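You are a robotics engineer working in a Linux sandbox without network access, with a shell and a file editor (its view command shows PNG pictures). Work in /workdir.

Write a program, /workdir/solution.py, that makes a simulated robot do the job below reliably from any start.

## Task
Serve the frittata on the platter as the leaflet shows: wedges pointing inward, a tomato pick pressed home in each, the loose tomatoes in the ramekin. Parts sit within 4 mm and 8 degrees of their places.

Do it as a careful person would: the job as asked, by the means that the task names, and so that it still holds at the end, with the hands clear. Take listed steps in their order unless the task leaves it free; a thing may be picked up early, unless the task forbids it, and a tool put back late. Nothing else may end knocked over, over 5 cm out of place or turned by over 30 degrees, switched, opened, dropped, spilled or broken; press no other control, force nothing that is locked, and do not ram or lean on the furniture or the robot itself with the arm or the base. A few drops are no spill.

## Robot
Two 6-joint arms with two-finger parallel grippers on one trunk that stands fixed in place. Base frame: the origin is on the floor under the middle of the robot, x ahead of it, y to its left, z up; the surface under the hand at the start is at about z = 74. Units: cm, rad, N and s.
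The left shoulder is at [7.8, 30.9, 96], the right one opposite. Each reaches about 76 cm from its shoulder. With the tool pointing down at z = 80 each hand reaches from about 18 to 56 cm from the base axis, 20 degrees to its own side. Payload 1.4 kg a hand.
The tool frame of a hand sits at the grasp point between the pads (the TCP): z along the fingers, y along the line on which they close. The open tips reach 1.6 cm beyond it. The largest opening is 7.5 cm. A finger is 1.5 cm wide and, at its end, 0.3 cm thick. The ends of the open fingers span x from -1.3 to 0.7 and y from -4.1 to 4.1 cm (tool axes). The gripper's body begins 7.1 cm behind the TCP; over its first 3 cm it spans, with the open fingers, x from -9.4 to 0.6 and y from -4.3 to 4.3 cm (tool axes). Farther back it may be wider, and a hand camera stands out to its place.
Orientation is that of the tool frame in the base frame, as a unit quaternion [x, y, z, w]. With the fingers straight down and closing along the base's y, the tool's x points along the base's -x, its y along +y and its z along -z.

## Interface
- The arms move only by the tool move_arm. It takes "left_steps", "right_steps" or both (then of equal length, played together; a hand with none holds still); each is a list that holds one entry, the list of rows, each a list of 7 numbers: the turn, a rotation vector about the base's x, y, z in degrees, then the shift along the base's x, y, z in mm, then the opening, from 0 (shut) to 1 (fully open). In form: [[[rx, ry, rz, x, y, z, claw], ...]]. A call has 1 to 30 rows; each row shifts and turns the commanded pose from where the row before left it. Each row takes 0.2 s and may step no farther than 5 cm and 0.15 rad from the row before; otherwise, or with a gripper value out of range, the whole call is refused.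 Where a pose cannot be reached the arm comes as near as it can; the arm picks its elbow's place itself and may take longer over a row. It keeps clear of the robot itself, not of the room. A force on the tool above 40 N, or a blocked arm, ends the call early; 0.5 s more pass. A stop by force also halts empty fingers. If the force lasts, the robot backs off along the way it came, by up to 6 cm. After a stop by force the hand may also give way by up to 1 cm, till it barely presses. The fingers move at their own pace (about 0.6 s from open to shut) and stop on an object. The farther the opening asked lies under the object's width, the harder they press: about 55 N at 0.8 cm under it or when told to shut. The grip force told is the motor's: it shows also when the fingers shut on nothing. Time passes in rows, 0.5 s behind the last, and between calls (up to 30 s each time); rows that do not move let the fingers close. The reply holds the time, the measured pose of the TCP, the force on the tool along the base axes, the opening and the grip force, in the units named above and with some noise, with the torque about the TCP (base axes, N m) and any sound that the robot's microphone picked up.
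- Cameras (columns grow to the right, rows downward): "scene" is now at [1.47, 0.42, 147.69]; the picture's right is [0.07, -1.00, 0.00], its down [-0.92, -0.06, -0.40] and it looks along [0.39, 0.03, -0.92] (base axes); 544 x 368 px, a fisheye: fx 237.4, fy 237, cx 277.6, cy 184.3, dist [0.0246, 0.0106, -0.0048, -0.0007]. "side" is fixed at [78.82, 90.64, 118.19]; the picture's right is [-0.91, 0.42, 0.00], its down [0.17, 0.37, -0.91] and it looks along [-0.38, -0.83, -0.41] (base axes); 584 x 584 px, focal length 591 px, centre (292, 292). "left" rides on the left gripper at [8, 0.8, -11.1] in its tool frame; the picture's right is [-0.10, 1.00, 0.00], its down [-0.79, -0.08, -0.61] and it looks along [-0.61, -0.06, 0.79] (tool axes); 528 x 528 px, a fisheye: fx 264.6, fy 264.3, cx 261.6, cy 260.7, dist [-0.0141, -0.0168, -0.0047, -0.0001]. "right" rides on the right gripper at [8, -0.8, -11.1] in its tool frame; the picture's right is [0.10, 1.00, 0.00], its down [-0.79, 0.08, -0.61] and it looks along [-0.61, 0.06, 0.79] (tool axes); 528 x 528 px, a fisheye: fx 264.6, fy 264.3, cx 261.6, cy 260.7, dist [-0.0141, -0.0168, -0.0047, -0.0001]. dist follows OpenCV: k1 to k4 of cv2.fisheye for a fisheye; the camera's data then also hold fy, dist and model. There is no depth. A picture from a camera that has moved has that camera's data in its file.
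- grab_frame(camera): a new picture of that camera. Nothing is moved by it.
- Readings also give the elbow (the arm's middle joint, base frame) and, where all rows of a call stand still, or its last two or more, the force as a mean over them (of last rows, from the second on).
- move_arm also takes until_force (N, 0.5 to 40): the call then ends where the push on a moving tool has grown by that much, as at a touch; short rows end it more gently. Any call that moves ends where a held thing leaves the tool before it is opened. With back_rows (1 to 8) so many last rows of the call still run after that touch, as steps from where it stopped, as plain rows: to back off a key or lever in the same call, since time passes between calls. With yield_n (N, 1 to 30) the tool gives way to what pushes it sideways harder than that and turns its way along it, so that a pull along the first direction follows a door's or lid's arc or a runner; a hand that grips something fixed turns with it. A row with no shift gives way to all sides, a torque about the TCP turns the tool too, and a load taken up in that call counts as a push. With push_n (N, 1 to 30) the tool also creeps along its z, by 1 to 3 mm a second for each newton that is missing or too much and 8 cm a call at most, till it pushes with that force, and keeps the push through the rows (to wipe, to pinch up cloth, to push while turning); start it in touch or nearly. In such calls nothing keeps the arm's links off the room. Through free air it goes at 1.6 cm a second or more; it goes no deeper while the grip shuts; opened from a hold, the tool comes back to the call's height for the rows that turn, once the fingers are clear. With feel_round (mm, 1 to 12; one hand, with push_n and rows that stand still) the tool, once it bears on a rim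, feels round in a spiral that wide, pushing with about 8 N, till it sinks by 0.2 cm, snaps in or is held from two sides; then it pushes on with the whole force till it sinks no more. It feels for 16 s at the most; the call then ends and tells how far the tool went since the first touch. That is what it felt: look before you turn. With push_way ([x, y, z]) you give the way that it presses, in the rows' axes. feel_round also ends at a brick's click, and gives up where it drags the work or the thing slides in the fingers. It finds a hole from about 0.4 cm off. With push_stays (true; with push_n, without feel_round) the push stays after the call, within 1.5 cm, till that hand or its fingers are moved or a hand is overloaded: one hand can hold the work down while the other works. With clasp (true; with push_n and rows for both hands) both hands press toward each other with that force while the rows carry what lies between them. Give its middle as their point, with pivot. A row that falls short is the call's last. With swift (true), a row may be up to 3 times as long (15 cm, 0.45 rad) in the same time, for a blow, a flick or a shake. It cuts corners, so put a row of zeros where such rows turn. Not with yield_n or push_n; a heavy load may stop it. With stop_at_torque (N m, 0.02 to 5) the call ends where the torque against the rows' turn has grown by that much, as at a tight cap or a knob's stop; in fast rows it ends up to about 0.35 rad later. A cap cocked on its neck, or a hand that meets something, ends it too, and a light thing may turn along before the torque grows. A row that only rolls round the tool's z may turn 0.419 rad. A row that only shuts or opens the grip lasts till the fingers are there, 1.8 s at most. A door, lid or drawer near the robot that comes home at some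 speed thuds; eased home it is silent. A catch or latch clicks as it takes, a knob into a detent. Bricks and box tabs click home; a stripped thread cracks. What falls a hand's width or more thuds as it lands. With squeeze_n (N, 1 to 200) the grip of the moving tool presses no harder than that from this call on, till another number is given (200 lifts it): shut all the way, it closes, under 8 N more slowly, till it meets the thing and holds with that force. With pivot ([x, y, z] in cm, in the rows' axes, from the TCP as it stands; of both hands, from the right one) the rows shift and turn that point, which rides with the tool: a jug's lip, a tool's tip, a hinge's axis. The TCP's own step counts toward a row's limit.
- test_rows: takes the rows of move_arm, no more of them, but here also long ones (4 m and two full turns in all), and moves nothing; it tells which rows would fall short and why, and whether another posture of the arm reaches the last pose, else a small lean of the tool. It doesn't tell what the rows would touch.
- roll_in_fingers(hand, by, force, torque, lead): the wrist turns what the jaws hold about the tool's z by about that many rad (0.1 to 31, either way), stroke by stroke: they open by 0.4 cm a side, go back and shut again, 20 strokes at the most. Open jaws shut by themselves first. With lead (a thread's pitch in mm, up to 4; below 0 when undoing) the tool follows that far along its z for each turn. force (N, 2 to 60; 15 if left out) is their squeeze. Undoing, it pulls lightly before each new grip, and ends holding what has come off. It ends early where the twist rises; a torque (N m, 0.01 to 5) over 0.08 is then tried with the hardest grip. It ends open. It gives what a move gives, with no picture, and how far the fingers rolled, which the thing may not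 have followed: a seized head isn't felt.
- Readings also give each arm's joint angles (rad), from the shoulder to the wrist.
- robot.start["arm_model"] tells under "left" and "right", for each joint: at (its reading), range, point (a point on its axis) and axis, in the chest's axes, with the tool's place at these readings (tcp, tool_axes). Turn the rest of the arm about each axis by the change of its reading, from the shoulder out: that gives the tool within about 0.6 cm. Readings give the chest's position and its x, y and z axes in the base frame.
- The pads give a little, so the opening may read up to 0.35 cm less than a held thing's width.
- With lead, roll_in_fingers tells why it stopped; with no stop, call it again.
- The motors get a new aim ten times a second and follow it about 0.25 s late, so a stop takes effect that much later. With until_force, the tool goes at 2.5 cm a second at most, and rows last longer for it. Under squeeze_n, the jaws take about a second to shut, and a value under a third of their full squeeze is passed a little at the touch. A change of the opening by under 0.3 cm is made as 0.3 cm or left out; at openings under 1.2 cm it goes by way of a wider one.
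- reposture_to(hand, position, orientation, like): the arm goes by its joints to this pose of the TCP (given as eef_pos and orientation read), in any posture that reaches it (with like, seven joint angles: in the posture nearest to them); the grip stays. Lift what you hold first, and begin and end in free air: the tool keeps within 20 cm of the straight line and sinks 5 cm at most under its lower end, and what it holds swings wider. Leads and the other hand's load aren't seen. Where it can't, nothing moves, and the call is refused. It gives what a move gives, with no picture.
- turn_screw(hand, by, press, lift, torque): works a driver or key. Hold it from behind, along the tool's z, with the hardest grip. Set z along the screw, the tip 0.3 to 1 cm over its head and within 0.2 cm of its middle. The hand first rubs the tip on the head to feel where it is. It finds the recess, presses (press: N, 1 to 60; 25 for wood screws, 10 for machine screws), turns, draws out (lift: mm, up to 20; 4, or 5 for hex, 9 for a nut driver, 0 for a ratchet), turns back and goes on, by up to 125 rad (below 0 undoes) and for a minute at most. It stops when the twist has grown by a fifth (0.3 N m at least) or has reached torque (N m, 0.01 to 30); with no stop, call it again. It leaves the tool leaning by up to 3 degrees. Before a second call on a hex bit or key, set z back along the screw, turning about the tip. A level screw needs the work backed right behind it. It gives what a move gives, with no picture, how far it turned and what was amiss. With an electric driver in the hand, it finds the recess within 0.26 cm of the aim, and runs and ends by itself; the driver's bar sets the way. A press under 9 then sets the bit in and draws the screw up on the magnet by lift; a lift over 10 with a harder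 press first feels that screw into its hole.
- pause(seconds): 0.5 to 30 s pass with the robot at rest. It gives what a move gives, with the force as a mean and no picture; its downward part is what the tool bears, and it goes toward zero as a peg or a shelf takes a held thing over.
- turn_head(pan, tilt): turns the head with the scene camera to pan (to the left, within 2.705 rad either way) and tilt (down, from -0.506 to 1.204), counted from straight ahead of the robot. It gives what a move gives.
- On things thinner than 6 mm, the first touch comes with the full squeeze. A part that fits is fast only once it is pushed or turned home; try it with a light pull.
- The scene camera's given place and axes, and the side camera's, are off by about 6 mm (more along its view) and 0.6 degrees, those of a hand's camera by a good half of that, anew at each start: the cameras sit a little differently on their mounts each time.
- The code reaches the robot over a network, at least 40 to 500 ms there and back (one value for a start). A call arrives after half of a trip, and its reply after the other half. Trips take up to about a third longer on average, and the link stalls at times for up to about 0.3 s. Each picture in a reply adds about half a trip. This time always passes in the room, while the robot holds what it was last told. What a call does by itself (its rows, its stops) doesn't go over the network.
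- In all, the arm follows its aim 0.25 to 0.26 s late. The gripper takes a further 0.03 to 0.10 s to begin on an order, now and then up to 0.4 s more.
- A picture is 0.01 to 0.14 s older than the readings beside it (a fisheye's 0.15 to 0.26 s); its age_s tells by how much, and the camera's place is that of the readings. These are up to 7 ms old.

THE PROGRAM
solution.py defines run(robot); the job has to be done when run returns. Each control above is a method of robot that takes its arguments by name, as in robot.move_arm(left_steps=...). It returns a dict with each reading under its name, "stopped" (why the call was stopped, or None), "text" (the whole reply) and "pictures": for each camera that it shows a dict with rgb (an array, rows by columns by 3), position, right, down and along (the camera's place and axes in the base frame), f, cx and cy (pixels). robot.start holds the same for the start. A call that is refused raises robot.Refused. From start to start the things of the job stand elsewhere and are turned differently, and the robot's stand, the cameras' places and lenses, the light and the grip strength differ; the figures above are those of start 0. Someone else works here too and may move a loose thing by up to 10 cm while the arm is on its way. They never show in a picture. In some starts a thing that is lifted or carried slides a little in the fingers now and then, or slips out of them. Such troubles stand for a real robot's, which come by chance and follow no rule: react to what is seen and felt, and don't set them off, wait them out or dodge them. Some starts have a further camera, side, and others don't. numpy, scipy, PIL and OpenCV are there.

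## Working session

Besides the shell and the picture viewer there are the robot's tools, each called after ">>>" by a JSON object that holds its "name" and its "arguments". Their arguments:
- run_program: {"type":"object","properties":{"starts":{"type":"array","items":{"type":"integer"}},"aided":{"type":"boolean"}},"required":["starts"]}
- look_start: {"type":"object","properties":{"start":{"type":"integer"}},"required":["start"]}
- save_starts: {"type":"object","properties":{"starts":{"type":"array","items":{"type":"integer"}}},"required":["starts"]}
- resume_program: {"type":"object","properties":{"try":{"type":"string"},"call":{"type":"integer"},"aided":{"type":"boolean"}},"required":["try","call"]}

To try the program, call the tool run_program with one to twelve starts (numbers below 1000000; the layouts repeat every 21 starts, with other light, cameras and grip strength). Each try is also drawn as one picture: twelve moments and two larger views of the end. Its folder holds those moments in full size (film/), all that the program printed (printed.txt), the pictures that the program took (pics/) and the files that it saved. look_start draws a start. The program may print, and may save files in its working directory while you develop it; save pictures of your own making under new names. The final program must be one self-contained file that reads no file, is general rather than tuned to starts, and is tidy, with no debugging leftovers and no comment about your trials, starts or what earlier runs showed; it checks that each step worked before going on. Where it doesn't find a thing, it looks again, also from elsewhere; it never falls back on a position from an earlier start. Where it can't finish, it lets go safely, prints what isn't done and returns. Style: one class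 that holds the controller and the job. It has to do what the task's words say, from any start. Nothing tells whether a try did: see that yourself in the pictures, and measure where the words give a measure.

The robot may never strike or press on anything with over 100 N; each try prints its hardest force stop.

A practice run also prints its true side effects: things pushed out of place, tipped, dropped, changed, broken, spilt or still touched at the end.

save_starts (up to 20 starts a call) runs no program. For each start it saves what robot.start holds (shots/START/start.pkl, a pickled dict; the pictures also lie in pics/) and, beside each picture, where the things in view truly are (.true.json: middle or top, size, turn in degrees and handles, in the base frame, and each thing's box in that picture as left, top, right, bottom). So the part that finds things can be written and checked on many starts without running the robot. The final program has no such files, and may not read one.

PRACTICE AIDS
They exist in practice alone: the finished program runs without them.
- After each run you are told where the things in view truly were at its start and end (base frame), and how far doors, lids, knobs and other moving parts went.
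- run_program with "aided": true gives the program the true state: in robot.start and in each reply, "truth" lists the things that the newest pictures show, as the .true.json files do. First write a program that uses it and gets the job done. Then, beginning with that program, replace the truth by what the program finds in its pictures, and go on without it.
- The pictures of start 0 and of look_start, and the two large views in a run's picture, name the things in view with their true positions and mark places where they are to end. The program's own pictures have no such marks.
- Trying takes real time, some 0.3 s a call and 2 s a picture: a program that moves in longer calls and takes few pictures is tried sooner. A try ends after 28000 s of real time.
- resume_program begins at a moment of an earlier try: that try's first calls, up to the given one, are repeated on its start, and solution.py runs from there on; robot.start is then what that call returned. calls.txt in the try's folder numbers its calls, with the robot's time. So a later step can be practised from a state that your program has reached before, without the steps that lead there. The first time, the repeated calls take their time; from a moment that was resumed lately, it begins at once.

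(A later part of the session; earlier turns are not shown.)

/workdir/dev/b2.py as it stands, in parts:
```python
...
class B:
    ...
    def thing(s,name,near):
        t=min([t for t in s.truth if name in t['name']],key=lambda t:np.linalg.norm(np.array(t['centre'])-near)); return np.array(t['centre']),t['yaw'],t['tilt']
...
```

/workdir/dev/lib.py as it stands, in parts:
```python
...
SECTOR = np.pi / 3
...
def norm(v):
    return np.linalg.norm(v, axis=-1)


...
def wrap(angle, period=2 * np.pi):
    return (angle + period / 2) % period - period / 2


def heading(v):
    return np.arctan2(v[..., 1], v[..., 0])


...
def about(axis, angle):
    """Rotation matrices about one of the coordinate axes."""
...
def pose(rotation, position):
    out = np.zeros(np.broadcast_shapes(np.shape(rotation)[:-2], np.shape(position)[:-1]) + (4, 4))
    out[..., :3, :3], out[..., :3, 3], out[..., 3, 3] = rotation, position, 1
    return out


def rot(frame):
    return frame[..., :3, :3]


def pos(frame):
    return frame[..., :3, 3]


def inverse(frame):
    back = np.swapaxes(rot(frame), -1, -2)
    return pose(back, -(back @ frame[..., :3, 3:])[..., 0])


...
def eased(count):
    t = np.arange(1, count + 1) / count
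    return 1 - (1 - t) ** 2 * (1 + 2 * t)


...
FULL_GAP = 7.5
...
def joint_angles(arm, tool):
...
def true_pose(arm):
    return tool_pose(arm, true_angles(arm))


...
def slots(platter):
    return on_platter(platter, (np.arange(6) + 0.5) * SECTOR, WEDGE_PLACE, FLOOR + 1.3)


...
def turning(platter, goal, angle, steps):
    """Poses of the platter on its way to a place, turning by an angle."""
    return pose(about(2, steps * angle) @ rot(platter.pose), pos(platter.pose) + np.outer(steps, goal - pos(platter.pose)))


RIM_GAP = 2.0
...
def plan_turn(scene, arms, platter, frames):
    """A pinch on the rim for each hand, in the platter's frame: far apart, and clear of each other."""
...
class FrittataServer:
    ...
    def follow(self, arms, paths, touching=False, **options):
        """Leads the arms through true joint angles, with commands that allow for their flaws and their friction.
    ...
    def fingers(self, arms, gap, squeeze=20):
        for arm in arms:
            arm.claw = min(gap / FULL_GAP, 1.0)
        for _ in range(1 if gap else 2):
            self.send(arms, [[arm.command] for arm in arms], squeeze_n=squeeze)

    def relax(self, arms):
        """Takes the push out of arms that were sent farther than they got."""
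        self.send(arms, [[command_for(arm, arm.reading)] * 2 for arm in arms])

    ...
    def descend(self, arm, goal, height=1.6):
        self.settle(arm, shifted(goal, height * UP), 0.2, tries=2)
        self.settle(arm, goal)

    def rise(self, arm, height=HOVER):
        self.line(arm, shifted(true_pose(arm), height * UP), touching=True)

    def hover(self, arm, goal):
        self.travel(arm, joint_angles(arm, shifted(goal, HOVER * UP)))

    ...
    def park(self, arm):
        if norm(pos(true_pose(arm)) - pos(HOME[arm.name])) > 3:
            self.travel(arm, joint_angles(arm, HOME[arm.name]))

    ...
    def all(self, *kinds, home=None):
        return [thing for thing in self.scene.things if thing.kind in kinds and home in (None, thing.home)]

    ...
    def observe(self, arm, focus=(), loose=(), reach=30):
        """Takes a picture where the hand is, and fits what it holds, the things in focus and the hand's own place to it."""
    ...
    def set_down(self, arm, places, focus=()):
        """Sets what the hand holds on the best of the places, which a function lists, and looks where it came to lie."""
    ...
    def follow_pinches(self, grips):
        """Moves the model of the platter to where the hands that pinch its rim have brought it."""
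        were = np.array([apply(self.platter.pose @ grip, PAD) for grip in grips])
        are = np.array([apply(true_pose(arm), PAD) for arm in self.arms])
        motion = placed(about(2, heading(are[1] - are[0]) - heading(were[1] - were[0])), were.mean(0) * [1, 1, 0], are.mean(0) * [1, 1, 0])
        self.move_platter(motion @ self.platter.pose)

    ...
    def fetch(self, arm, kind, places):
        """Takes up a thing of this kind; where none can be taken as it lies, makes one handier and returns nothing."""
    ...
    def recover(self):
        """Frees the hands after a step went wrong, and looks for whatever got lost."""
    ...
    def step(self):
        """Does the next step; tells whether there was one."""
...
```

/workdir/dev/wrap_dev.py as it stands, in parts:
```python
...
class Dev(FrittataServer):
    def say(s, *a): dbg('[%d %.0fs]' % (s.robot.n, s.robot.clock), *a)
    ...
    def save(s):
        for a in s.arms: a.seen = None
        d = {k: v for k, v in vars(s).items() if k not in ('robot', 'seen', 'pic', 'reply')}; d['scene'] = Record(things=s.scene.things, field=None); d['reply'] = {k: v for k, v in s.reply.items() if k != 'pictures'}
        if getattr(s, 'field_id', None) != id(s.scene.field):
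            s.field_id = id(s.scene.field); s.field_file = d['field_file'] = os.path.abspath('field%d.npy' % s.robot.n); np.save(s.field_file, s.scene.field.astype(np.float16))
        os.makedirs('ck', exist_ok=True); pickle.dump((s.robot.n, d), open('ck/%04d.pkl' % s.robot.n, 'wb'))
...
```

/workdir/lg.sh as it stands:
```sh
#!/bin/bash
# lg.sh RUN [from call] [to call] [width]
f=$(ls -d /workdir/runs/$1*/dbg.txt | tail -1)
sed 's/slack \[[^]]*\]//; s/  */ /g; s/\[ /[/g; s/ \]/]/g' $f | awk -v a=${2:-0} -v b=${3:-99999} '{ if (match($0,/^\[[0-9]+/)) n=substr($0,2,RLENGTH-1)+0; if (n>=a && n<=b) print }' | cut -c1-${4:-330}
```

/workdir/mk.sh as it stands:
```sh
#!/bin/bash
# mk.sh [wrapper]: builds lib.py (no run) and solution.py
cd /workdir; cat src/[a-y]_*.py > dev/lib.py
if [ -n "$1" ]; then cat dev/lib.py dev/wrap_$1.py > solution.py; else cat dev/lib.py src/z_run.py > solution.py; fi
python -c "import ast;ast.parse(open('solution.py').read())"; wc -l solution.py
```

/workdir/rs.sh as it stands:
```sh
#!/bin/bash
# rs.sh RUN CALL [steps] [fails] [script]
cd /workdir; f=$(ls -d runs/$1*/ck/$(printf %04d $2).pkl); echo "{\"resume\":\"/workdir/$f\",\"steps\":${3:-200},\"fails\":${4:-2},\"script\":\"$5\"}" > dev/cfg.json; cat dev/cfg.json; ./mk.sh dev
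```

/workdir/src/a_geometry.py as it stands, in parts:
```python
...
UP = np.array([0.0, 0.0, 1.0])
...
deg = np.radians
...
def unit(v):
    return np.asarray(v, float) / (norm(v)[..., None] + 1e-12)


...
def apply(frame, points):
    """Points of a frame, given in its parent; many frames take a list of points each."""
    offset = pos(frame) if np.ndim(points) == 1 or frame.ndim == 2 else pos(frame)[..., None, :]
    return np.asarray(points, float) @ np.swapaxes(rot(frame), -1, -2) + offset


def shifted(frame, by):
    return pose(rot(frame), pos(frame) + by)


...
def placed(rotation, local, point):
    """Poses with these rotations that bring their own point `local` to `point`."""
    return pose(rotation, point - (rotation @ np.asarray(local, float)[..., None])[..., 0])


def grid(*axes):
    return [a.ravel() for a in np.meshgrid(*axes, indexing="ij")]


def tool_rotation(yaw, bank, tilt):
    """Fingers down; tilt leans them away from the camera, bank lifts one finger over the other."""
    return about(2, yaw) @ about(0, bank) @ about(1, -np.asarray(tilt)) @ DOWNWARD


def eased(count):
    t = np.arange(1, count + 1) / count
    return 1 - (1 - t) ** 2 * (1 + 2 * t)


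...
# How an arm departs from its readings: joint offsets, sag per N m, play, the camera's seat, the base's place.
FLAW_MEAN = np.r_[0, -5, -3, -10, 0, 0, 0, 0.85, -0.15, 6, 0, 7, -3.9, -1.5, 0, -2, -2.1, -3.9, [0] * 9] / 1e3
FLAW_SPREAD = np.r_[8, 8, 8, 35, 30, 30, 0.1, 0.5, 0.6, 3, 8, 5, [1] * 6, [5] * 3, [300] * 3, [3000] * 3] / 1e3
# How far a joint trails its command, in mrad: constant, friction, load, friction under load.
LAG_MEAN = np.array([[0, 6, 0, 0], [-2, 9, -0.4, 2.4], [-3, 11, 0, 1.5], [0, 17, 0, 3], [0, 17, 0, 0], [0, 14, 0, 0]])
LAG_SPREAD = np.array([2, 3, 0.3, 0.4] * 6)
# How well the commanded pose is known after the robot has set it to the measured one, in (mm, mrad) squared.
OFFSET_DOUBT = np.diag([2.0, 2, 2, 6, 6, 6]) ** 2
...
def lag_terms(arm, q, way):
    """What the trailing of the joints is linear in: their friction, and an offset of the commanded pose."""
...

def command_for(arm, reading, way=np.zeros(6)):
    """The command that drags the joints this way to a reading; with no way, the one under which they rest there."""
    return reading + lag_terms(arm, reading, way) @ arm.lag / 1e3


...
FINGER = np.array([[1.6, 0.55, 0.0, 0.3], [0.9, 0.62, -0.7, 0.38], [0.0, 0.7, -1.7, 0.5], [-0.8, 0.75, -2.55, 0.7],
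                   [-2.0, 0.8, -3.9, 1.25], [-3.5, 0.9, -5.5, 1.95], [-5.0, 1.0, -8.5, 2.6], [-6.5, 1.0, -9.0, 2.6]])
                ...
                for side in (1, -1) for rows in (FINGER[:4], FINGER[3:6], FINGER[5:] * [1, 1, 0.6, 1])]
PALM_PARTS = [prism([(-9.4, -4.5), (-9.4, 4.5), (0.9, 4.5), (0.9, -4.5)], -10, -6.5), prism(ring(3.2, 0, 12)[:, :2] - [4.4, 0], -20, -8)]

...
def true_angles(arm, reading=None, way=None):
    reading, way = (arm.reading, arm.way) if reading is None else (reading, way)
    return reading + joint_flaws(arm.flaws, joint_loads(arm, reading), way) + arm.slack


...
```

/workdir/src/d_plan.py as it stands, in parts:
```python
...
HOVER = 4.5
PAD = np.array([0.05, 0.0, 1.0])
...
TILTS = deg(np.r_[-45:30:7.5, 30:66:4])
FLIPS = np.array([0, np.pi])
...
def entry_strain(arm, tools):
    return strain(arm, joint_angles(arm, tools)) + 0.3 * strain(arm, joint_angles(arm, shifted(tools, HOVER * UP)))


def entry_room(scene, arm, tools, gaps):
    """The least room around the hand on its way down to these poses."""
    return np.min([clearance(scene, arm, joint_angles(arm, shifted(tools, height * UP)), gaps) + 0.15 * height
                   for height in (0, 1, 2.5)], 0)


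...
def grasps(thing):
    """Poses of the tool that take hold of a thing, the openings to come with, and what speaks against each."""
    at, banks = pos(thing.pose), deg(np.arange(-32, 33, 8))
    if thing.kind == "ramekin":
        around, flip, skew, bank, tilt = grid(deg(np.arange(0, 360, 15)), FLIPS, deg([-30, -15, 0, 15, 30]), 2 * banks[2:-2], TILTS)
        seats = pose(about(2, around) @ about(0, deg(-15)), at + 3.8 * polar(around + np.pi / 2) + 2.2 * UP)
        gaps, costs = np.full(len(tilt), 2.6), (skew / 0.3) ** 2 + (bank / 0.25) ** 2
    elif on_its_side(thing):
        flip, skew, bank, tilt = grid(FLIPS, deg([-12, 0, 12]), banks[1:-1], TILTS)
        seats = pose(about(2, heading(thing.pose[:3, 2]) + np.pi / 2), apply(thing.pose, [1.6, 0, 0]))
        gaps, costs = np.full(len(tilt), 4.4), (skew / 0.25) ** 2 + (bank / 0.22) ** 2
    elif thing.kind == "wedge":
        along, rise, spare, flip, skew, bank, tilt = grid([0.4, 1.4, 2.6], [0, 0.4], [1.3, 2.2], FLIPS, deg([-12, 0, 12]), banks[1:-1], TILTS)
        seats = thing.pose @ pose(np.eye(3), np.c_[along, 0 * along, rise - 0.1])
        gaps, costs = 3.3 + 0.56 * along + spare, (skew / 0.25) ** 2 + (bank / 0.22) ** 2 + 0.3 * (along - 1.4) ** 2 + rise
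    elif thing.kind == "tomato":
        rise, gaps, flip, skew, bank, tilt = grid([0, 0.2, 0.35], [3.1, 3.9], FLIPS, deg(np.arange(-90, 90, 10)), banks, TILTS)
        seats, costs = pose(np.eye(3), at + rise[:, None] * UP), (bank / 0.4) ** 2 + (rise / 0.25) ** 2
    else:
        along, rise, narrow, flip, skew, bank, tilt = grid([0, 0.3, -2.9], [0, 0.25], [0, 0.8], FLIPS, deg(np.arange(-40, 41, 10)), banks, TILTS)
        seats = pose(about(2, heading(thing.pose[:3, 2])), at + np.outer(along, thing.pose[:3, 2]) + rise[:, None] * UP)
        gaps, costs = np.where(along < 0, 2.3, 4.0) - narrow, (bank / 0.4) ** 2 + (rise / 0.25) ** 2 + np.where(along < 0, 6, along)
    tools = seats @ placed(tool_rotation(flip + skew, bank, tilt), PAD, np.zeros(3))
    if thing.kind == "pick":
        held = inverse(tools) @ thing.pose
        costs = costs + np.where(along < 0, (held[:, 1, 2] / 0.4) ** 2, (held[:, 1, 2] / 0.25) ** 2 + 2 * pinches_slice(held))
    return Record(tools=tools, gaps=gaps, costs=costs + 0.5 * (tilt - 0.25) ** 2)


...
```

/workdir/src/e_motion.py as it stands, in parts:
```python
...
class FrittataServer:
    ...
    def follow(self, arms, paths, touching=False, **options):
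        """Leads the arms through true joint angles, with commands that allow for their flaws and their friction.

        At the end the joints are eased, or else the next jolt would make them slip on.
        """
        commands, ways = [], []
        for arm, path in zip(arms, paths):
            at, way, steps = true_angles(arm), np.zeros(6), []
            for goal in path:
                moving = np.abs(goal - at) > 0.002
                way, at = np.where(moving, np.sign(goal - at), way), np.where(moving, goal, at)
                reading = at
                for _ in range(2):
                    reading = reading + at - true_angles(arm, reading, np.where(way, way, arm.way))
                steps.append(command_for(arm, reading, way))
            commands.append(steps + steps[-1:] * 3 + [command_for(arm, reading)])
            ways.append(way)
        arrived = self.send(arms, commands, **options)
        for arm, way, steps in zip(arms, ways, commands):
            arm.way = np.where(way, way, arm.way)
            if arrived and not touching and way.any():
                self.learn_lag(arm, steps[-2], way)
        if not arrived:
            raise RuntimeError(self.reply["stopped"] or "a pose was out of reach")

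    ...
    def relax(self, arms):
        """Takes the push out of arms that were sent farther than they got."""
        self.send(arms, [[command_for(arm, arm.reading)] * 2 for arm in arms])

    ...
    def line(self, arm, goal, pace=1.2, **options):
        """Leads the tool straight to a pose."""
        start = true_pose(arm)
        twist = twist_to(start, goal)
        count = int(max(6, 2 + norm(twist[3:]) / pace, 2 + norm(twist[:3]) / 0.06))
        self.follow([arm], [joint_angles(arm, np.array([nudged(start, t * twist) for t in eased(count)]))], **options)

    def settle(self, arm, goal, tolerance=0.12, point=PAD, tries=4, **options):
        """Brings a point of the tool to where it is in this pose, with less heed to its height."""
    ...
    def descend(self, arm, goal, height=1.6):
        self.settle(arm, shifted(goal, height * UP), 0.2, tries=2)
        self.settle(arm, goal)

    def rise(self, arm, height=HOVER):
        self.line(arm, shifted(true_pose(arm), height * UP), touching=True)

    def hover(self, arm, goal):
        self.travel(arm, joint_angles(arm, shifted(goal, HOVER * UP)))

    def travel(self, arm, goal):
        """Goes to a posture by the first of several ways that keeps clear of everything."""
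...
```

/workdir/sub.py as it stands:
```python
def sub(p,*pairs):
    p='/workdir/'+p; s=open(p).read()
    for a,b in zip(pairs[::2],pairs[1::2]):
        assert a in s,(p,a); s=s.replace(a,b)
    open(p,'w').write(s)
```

```bash
cd /workdir; cat > dev/s4.py <<'E'
def tr(tag):
    s.robot.grab_frame(camera='scene'); T=s.robot.truth
    s.say('TR',tag,[(u['name'].split()[-1][0],u['centre'],u['yaw'],u['tilt']) for u in T if u['name'].split()[-1] in('platter','wedge') and norm(np.array(u['centre'][:2])-[56.5,1])<13],[(a.gap,s.reply[a.name+'_ft_force']) for a in s.arms])
self=s; angle=SECTOR
tr('start')
for arm in self.arms: self.park(arm)
tr('parked')
grips = plan_turn(self.scene, self.arms, self.platter, turning(self.platter, pos(self.origin), angle, np.linspace(0, 1, 5)))
for g in grips: s.say('grip',np.degrees(heading(pos(self.platter.pose@g)-pos(self.platter.pose))),rot(self.platter.pose@g).round(2).tolist())
for arm in self.arms: arm.claw = RIM_GAP / FULL_GAP
for arm, grip in zip(self.arms, grips):
    self.hover(arm, self.platter.pose @ grip)
    self.observe(arm, [self.platter])
    self.descend(arm, self.platter.pose @ grip)
tr('down')
self.fingers(self.arms, 0, 30)
tr('pinched')
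grips = [inverse(self.platter.pose) @ true_pose(arm) for arm in self.arms]
P=Record(pose=self.platter.pose)
for k in range(6):
    frames = turning(P, pos(self.origin), angle, (k+eased(6))/6)
    self.follow(self.arms, [joint_angles(arm, frames @ grip) for arm, grip in zip(self.arms, grips)], touching=True)
    tr('k%d'%k); s.say([pos(true_pose(a)) for a in s.arms])
self.relax(self.arms); tr('relaxed')
self.fingers(self.arms, RIM_GAP); tr('open')
for arm in self.arms: self.rise(arm)
tr('up')
E
./rs.sh 021_start8 203 1 1 /workdir/dev/s4.py
```

```text
{"resume":"/workdir/runs/021_start8/ck/0203.pkl","steps":1,"fails":1,"script":"/workdir/dev/s4.py"}
2039 solution.py
```

>>> {"name": "resume_program", "arguments": {"try": "021_start8", "call": 203, "aided": true}}

```text
start 8: the program ran to its end; ended at 592 s after 38 calls; force stops 0; side effects: none; picture: runs/023_start8/film.png
truly, at the start (base frame, cm): serving platter middle [56.5, 1.0, 74.8], turned -90.0 degrees; salad ramekin middle [64.9, -22.4, 75.7], turned -86.0 degrees; salad tomato middle [39.2, -34.0, 75.2], turned 94.0 degrees; salad tomato middle [39.2, -44.2, 75.2], turned 157.0 degrees; salad tomato middle [67.8, -33.1, 75.2], turned -81.0 degrees; salad tomato middle [51.1, -45.5, 75.2], turned 84.0 degrees; frittata wedge middle [48.0, 38.1, 76.5], turned 9.0 degrees; frittata wedge middle [49.3, 30.2, 76.5], turned 9.0 degrees; frittata wedge middle [36.4, 25.4, 75.3], turned 8.0 degrees; frittata wedge middle [61.9, 45.6, 75.7], turned -172.0 degrees; frittata wedge middle [66.2, 37.0, 76.5], turned -152.0 degrees; frittata wedge middle [64.1, 25.8, 76.5], turned -44.0 degrees; tomato pick middle [47.6, -26.8, 75.2], turned -47.0 degrees; tomato pick middle [54.7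, -38.4, 75.2], turned -2.0 degrees; tomato pick middle [32.6, -36.8, 75.2], turned -25.0 degrees; tomato pick middle [31.4, -5.6, 75.2], turned -14.0 degrees
truly, at the end (base frame, cm): serving platter middle [56.3, 0.6, 74.8], turned 10.0 degrees; salad ramekin middle [65.0, -22.5, 75.7], turned -84.0 degrees; salad tomato middle [54.5, -0.6, 76.0], turned -54.0 degrees; salad tomato middle [56.8, -2.1, 76.0], turned 26.0 degrees; salad tomato middle [56.6, 0.6, 76.0], turned 3.0 degrees; salad tomato middle [58.8, -0.7, 76.0], turned -110.0 degrees; frittata wedge middle [48.0, 38.1, 76.5], turned 9.0 degrees; frittata wedge middle [49.3, 30.2, 76.5], turned 9.0 degrees; frittata wedge middle [36.4, 25.4, 75.3], turned 8.0 degrees; frittata wedge middle [61.7, 46.5, 75.3], turned -173.0 degrees; frittata wedge middle [54.2, -7.6, 76.1], turned -104.0 degrees; frittata wedge middle [64.1, 25.8, 76.5], turned -44.0 degrees; tomato pick middle [47.6, -26.8, 75.2], turned -47.0 degrees; tomato pick middle [54.7, -38.4, 75.2], turned -2.0 degrees; tomato pick middle [32.6, -36.8, 75.2], turned -25.0 degrees; tomato pick middle [31.4, -5.6, 75.2], turned -14.0 degrees
calls 241 {'ramekin': 1, 'tomato': 4, 'wedge': 1, 'pick': 0} real 61
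```

```bash
cd /workdir; ./lg.sh 023 | grep -v "settle\|PARK" | sed 's/np.float64//g'
```

```text
[204 0s] TR start [('p', [58.1, 0.6, 74.8], -46.0, 0), ('w', [49.7, -2.2, 76.1], -163.0, 0)] [(6.0, [0.1, -0.1, -1.0]), (2.0, [2.6, 0.2, -0.1])]
[207 530s] TR parked [('p', [58.1, 0.6, 74.8], -46.0, 0), ('w', [49.7, -2.2, 76.1], -163.0, 0)] [(6.08, [1.1, -0.6, 0.1]), (2.0, [-0.3, -0.6, 0.1])]
[207 530s] grip 68.65806847071384 [[-0.79, 0.38, 0.48], [0.11, 0.86, -0.5], [-0.6, -0.34, -0.72]]
[207 530s] grip -130.90802008389178 [[-0.57, 0.59, 0.57], [0.68, 0.73, -0.08], [-0.47, 0.34, -0.81]]
[209 537s] obs l | platter [58.05 0.93 74.] 60.0 d[-0.1 0.04 0.03 1.02 -0.14 -0.] m0.77/79 true [58.1, 0.6, 74.8] -46.0/0
[213 548s] obs r | platter [58.26 0.87 74.] 60.0 d[0.11 -0.04 0. 0.21 -0.06 0.] m0.69/83 true [58.1, 0.6, 74.8] -46.0/0
[219 562s] TR down [('p', [58.1, 0.6, 74.8], -46.0, 0), ('w', [49.7, -2.2, 76.1], -163.0, 0)] [(2.08, [-0.6, 0.1, -0.3]), (2.0, [0.9, 1.7, -1.3])]
[221 565s] fingers 0.0 [(0.32, 31.4), (0.4, 31.4)]
[222 565s] TR pinched [('p', [58.1, 0.6, 74.8], -46.0, 0), ('w', [49.7, -2.2, 76.1], -163.0, 0)] [(0.32, [-0.8, -0.6, -0.3]), (0.4, [0.0, 1.0, -0.6])]
[224 568s] TR k0 [('p', [57.7, 0.8, 74.8], -38.0, 0), ('w', [49.8, -3.1, 76.1], -155.0, 0)] [(0.32, [1.9, 0.4, -1.5]), (0.4, [-0.8, 1.1, 1.1])]
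[224 568s] [array([60.97, 15.27, 76.3]), array([49.97, -11.34, 76.37])]
[226 571s] TR k1 [('p', [57.4, 0.8, 74.8], -28.0, 0), ('w', [50.4, -4.3, 76.1], -145.0, 0)] [(0.32, [3.9, 0.9, -0.4]), (0.4, [-3.5, -0.8, 0.8])]
[226 571s] [array([58.3 , 15.66, 76.33]), array([51.86, -12.43, 76.41])]
[228 574s] TR k2 [('p', [57.0, 0.8, 74.8], -19.0, 0), ('w', [51.1, -5.3, 76.1], -134.0, 0)] [(0.32, [-0.7, 0.8, 1.4]), (0.36, [-0.6, 0.2, 2.2])]
[228 574s] [array([55.48, 15.64, 76.35]), array([53.84, -13.15, 76.41])]
[230 577s] TR k3 [('p', [56.8, 0.8, 74.8], -10.0, 0), ('w', [52.0, -6.2, 76.1], -124.0, 0)] [(0.32, [0.4, 1.7, -0.4]), (0.36, [-3.3, -0.7, 0.4])]
[230 577s] [array([52.87, 15.16, 76.38]), array([55.97, -13.47, 76.39])]
[232 580s] TR k4 [('p', [56.5, 0.7, 74.8], 0.0, 0), ('w', [53.0, -7.0, 76.1], -114.0, 0)] [(0.28, [-0.9, 2.0, -0.3]), (0.36, [-3.2, -0.1, -1.3])]
[232 580s] [array([50.34, 14.25, 76.48]), array([58.14, -13.32, 76.37])]
[234 583s] TR k5 [('p', [56.3, 0.6, 74.8], 10.0, 0), ('w', [54.2, -7.6, 76.1], -104.0, 0)] [(0.28, [-0.3, 2.0, 0.2]), (0.36, [-15.3, -2.0, -1.3])]
[234 583s] [array([47.92, 12.91, 76.5]), array([60.29, -12.9 , 76.35])]
[236 585s] TR relaxed [('p', [56.3, 0.6, 74.8], 10.0, 0), ('w', [54.2, -7.6, 76.1], -104.0, 0)] [(0.28, [-0.4, 1.4, -0.1]), (0.36, [10.4, 0.8, -2.2])]
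[237 586s] fingers 2.0 [(2.0, 0.0), (1.96, 0.1)]
[238 586s] TR open [('p', [56.3, 0.6, 74.8], 10.0, 0), ('w', [54.2, -7.6, 76.1], -104.0, 0)] [(2.0, [0.6, -0.1, -0.6]), (1.96, [7.1, 0.8, 0.2])]
[241 592s] TR up [('p', [56.3, 0.6, 74.8], 10.0, 0), ('w', [54.2, -7.6, 76.1], -104.0, 0)] [(2.0, [-0.4, 0.5, -0.8]), (1.96, [-2.6, -0.5, -0.3])]
```

```bash
cd /workdir; python - <<'E'
from sub import sub
sub('src/a_geometry.py',
'0.85, -0.15, 6, 0, 7, -3.9, -1.5, 0, -2, -2.1, -3.9, [0] * 9] / 1e3','0.85, -0.15, 6, 0, 7, -2, [0] * 14] / 1e3',
'3, 8, 5, [1] * 6, [5] * 3','3, 8, 5, 1, [0.4] * 5, [5] * 3',
'[[0, 6, 0, 0], [-2, 9, -0.4, 2.4], [-3, 11, 0, 1.5], [0, 17, 0, 3], [0, 17, 0, 0], [0, 14, 0, 0]]','[[0, 8, 0, 0], [-2, 10.5, -0.4, 2.4], [-3, 11, 0, 1.5], [0, 19, 0, 3], [0, 19, 0, 0], [0, 16, 0, 0]]',
'''# How well the commanded''','''# At rest only the turntable keeps some of its drive, which holds it to one side of its play.
REST_DRIVE = np.array([0.35, 0, 0, 0, 0, 0])
# How well the commanded''',
'''def command_for(arm, reading, way=np.zeros(6)):
    """The command that drags the joints this way to a reading; with no way, the one under which they rest there."""
    return reading + lag_terms(arm, reading, way) @ arm.lag / 1e3''',
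'''def command_for(arm, reading, drive):
    """The command under which the joints stand at a reading, driven by these shares of their friction."""
    return reading + lag_terms(arm, reading, drive) @ arm.lag / 1e3''',
'''def eased(count):''','''def backed(tool, height):
    """The tool drawn back between its fingers' faces, as steeply as can be."""
    closing = tool[..., :3, 1]
    return shifted(tool, height * unit(UP - closing * closing[..., 2:]))


def eased(count):''')
sub('src/e_motion.py',
'''                reading = at
                for _ in range(2):
                    reading = reading + at - true_angles(arm, reading, np.where(way, way, arm.way))
                steps.append(command_for(arm, reading, way))
            commands.append(steps + steps[-1:] * 3 + [command_for(arm, reading)])''',
'''                reading, flank = at, np.where(way, way, arm.way)
                for _ in range(2):
                    reading = reading + at - true_angles(arm, reading, flank)
                steps.append(command_for(arm, reading, np.where(way, way, REST_DRIVE * flank)))
            commands.append(steps + steps[-1:] * 3 + [command_for(arm, reading, REST_DRIVE * flank)])''',
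'[[command_for(arm, arm.reading)] * 2','[[command_for(arm, arm.reading, REST_DRIVE * arm.way)] * 2',
'''        self.settle(arm, shifted(goal, height * UP), 0.2, tries=2)''','''        self.settle(arm, backed(goal, height), 0.2, tries=2)''',
'''        self.line(arm, shifted(true_pose(arm), height * UP), touching=True)''','''        tool = true_pose(arm)
        self.line(arm, shifted(tool, height * UP) if arm.load else backed(tool, height), touching=True)''',
'''        self.travel(arm, joint_angles(arm, shifted(goal, HOVER * UP)))''','''        self.travel(arm, joint_angles(arm, shifted(goal, HOVER * UP) if arm.load else backed(goal, HOVER)))''')
sub('src/d_plan.py',
'joint_angles(arm, shifted(tools, HOVER * UP)))\n\n\ndef entry_room','joint_angles(arm, backed(tools, HOVER)))\n\n\ndef entry_room',
'shifted(tools, height * UP)), gaps)','backed(tools, height)), gaps)',
'''        along, rise, spare, flip, skew, bank, tilt = grid([0.4, 1.4, 2.6], [0, 0.4], [1.3, 2.2], FLIPS, deg([-12, 0, 12]), banks[1:-1], TILTS)
        seats = thing.pose @ pose(np.eye(3), np.c_[along, 0 * along, rise - 0.1])
        gaps, costs = 3.3 + 0.56 * along + spare, (skew / 0.25) ** 2 + (bank / 0.22) ** 2 + 0.3 * (along - 1.4) ** 2 + rise
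''','''        along, rise, spare, flip, skew, bank, tilt = grid([0.6, 1.4, 2.3], [0, 0.4], [1.4, 2.3], FLIPS, deg([-12, 0, 12]), banks[1:-1], TILTS)
        # The fingers bear on the tapered sides with that edge of theirs which is nearest to the wide end.
        edges = apply(placed(tool_rotation(flip, 0 * bank, tilt), PAD, (rise - 0.1)[:, None] * UP), FINGER_EDGES)
        high, low = (np.where(edges[..., 2] < level, edges[..., 0], -9).max(1) for level in (1.1, 0.1))
        seats = thing.pose @ pose(np.eye(3), np.c_[along - high, 0 * along, rise - 0.1])
        gaps = 2.85 + 0.56 * along + spare
        costs = (skew / 0.25) ** 2 + (bank / 0.22) ** 2 + (along - 1.4) ** 2 + rise + 2 * (high - low) ** 2
''')
sub('src/a_geometry.py','''PALM_PARTS =''','''FINGER_EDGES = np.array([[np.interp(-z, -FINGER[:, 0], FINGER[:, i]), 0, z] for i in (1, 2) for z in np.arange(1.6, -2.5, -0.1)])
PALM_PARTS =''')
E
./mk.sh dev; cd dev; python g4.py 0 8 3
```

```text
2053 solution.py
0 12s r0.0 w-/S6.2 w-/S4.7 w-/S4.3 w1.0 w-/S4.8 w0.6 p0.3 t0.0 t0.0 p0.7 t0.1 p5.5/S6.4 p0.1 t0.5 p1.7 p-/S10.5(75,-31) | turn 2s [(96, [23, -20, 10]), (204, [-100, 20, 10])]
8 6s r0.0 w3.7 w-/S4.7 w-/S4.3 w-/S5.1 w2.5 w-/S4.7 t1.9 t0.1 t0.0 p0.1 p3.0 p0.9 p0.1 t0.1 p0.1 p0.2 | turn 2s [(101, [29, -30, 0]), (202, [-104, 30, 0])]
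3 5s r0.0 w0.7 w-/S4.5 w-/S5.7 w-/S5.0 w0.9 w0.9 t0.0 p0.1 t0.0 p-/S3.6 t0.0 p0.7 p0.2 t0.1 p0.1 p1.5 | turn 3s [(88, [23, -20, 20]), (199, [-96, 20, 0])]
```

```bash
cd /workdir; cat > dev/s5.py <<'E'
self=s
def tr(tag):
    s.robot.grab_frame(camera='scene'); T=s.robot.truth; p=[u for u in T if 'platter' in u['name']][0]; a=np.radians(p['yaw']+90); out=[]
    for u in T:
        d=np.array(u['centre'])-p['centre']
        if 'wedge' in u['name'] and norm(d[:2])<13:
            k=int(np.floor((heading(d)-a)/SECTOR))%6; mid=(k+.5)*SECTOR+a; out.append((k,round(np.degrees(mid))%360,((d@about(2,mid))[:2]-[9.08,0]).round(1).tolist(),round(np.degrees(wrap(np.radians(u['yaw'])-mid)))))
    s.say('TR',tag,p['centre'],p['yaw'],p['tilt'],sorted(out),[(a.gap,s.reply[a.name+'_ft_force']) for a in s.arms])
def turn_it(angle,count,lift,squeeze=30):
    grips = plan_turn(self.scene, self.arms, self.platter, turning(self.platter, pos(self.origin), angle, np.linspace(0, 1, 5)))
    s.say('TURNX',np.degrees(angle),count,lift,[round(np.degrees(heading(pos(self.platter.pose@g)-pos(self.platter.pose)))) for g in grips])
    for arm in self.arms: arm.claw = RIM_GAP / FULL_GAP
    for arm, grip in zip(self.arms, grips): self.hover(arm, self.platter.pose @ grip)
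    for arm, grip in zip(self.arms, grips):
        self.hover(arm, self.platter.pose @ grip); self.observe(arm, [self.platter]); self.descend(arm, self.platter.pose @ grip)
    self.fingers(self.arms, 0, squeeze); tr('pinched')
    grips = [inverse(self.platter.pose) @ true_pose(arm) for arm in self.arms]
    try:
        go=lambda frames: self.follow(self.arms, [joint_angles(arm, frames @ grip) for arm, grip in zip(self.arms, grips)], touching=True)
        if lift: go(shifted(self.platter.pose,np.outer(eased(6),lift*UP))); tr('lifted')
        frames=turning(self.platter, pos(self.origin), angle, eased(count)); go(shifted(frames,lift*UP)); tr('turned')
        if lift: go(shifted(frames[-1],np.outer(1-eased(6),lift*UP)))
    except RuntimeError as e: s.say('FAIL',e)
    self.follow_pinches(grips); self.relax(self.arms); self.fingers(self.arms, RIM_GAP)
    for arm in self.arms: self.rise(arm)
    tr('done')
    try: self.observe(self.left, [self.platter], [self.platter]); self.observe(self.left, s.all('wedge',home=True), s.all('wedge',home=True))
    except RuntimeError as e: s.say('FAIL',e)
globals().update(tr=tr,turn_it=turn_it,self=s)
s.save(); s.step()
for k in (1,3,2):
    for i in range(4):
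        try:
            places=lambda: Record(frames=slots(self.platter)[[k]],costs=np.zeros(1))
            w=self.fetch(self.left,'wedge',places())
            if w: self.set_down(self.left,places,[self.platter]); w.home=True; break
        except RuntimeError as e: s.say('FAIL',e); s.recover()
s.save()
for count,lift in ((22,0),(88,0),(8,0),(22,.8),(22,1.5)):
    for sg in (1,-1): turn_it(sg*SECTOR,count,lift)
E
echo '{"script":"/workdir/dev/s5.py"}' > dev/cfg.json; ./mk.sh dev
```

```text
2053 solution.py
```

>>> {"name": "run_program", "arguments": {"starts": [3,2], "aided": true}}

```text
start 3: the program ran to its end; ended at 976 s after 438 calls; force stops 0; side effects: none; picture: runs/024_start3/film.png
truly, at the start (base frame, cm): serving platter middle [56.5, -9.0, 74.8], turned -90.0 degrees; salad ramekin middle [66.8, -31.3, 75.7], turned 22.0 degrees; salad tomato middle [35.2, -18.5, 75.2], turned -147.0 degrees; salad tomato middle [65.6, -40.6, 75.2], turned 116.0 degrees; salad tomato middle [57.0, -49.5, 75.2], turned -106.0 degrees; salad tomato middle [33.7, -29.5, 75.2], turned -131.0 degrees; frittata wedge middle [61.3, 35.7, 75.3], turned -2.0 degrees; frittata wedge middle [49.3, 14.6, 76.5], turned 86.0 degrees; frittata wedge middle [35.6, 0.4, 75.3], turned 44.0 degrees; frittata wedge middle [64.6, 26.6, 76.4], turned 8.0 degrees; frittata wedge middle [58.4, 18.7, 76.5], turned 177.0 degrees; frittata wedge middle [59.7, 10.2, 76.5], turned 1.0 degrees; tomato pick middle [26.4, -23.6, 75.2], turned -107.0 degrees; tomato pick middle [47.7, -27.2, 75.5], turned 17.0 degrees; tomato pick middle [47.7, -49.7, 75.2], turned 148.0 degrees; tomato pick middle [38.9, -12.7, 75.5], turned -174.0 degrees
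truly, at the end (base frame, cm): serving platter middle [56.2, -7.8, 74.8], turned -75.0 degrees; salad ramekin middle [66.8, -31.3, 75.7], turned 22.0 degrees; salad tomato middle [35.2, -18.5, 75.2], turned -147.0 degrees; salad tomato middle [65.6, -40.6, 75.2], turned 116.0 degrees; salad tomato middle [57.0, -49.5, 75.2], turned -106.0 degrees; salad tomato middle [33.7, -29.5, 75.2], turned -131.0 degrees; frittata wedge middle [61.3, 35.7, 75.3], turned -2.0 degrees; frittata wedge middle [48.3, -4.9, 76.1], turned 149.0 degrees; frittata wedge middle [53.9, 0.3, 76.1], turned 95.0 degrees; frittata wedge middle [64.6, 26.6, 76.4], turned 8.0 degrees; frittata wedge middle [31.1, -3.7, 75.3], turned 113.0 degrees; frittata wedge middle [59.7, 10.2, 76.5], turned 1.0 degrees; tomato pick middle [26.4, -23.6, 75.2], turned -107.0 degrees; tomato pick middle [47.7, -27.2, 75.5], turned 17.0 degrees; tomato pick middle [47.7, -49.7, 75.2], turned 148.0 degrees; tomato pick middle [29.2, 8.1, 75.2], turned 53.0 degrees
calls 438 {'ramekin': 0, 'tomato': 0, 'wedge': 2, 'pick': 0} real 799

start 2: the program ran to its end; ended at 1036 s after 422 calls; force stops 0; side effects: none; picture: runs/024_start2/film.png
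truly, at the start (base frame, cm): serving platter middle [56.5, -9.0, 74.8], turned -90.0 degrees; salad ramekin middle [72.1, -37.5, 75.7], turned 57.0 degrees; salad tomato middle [38.9, -13.2, 75.2], turned -94.0 degrees; salad tomato middle [34.1, -28.8, 75.2], turned -178.0 degrees; salad tomato middle [63.5, -49.9, 75.2], turned 36.0 degrees; salad tomato middle [33.1, -34.7, 75.2], turned -100.0 degrees; frittata wedge middle [34.8, 4.1, 75.3], turned -66.0 degrees; frittata wedge middle [70.5, 20.3, 75.3], turned -116.0 degrees; frittata wedge middle [37.9, 18.9, 75.3], turned 81.0 degrees; frittata wedge middle [48.8, 20.1, 76.5], turned 90.0 degrees; frittata wedge middle [59.8, 13.7, 76.5], turned 155.0 degrees; frittata wedge middle [58.0, 37.5, 75.3], turned 154.0 degrees; tomato pick middle [47.6, -40.4, 75.2], turned -85.0 degrees; tomato pick middle [66.9, -27.8, 75.2], turned -75.0 degrees; tomato pick middle [30.7, -48.4, 75.2], turned -165.0 degrees; tomato pick middle [39.2, -26.3, 75.2], turned 79.0 degrees
truly, at the end (base frame, cm): serving platter middle [56.2, -7.9, 74.8], turned -67.0 degrees; salad ramekin middle [56.3, -7.8, 76.5], turned 177.0 degrees; salad tomato middle [38.9, -13.2, 75.2], turned -94.0 degrees; salad tomato middle [34.1, -28.8, 75.2], turned -178.0 degrees; salad tomato middle [63.5, -49.9, 75.2], turned 36.0 degrees; salad tomato middle [33.1, -34.7, 75.2], turned -100.0 degrees; frittata wedge middle [34.8, 4.1, 75.3], turned -66.0 degrees; frittata wedge middle [70.5, 20.3, 75.3], turned -116.0 degrees; frittata wedge middle [52.0, -0.6, 76.1], turned 109.0 degrees; frittata wedge middle [29.0, -7.9, 75.3], turned 120.0 degrees; frittata wedge middle [48.1, -5.4, 76.1], turned 159.0 degrees; frittata wedge middle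 [58.0, 37.5, 75.3], turned 154.0 degrees; tomato pick middle [47.6, -40.4, 75.2], turned -85.0 degrees; tomato pick middle [66.9, -27.8, 75.2], turned -75.0 degrees; tomato pick middle [30.7, -48.4, 75.2], turned -165.0 degrees; tomato pick middle [39.2, -26.3, 75.2], turned 79.0 degrees
calls 422 {'ramekin': 0, 'tomato': 0, 'wedge': 2, 'pick': 0} real 907
```

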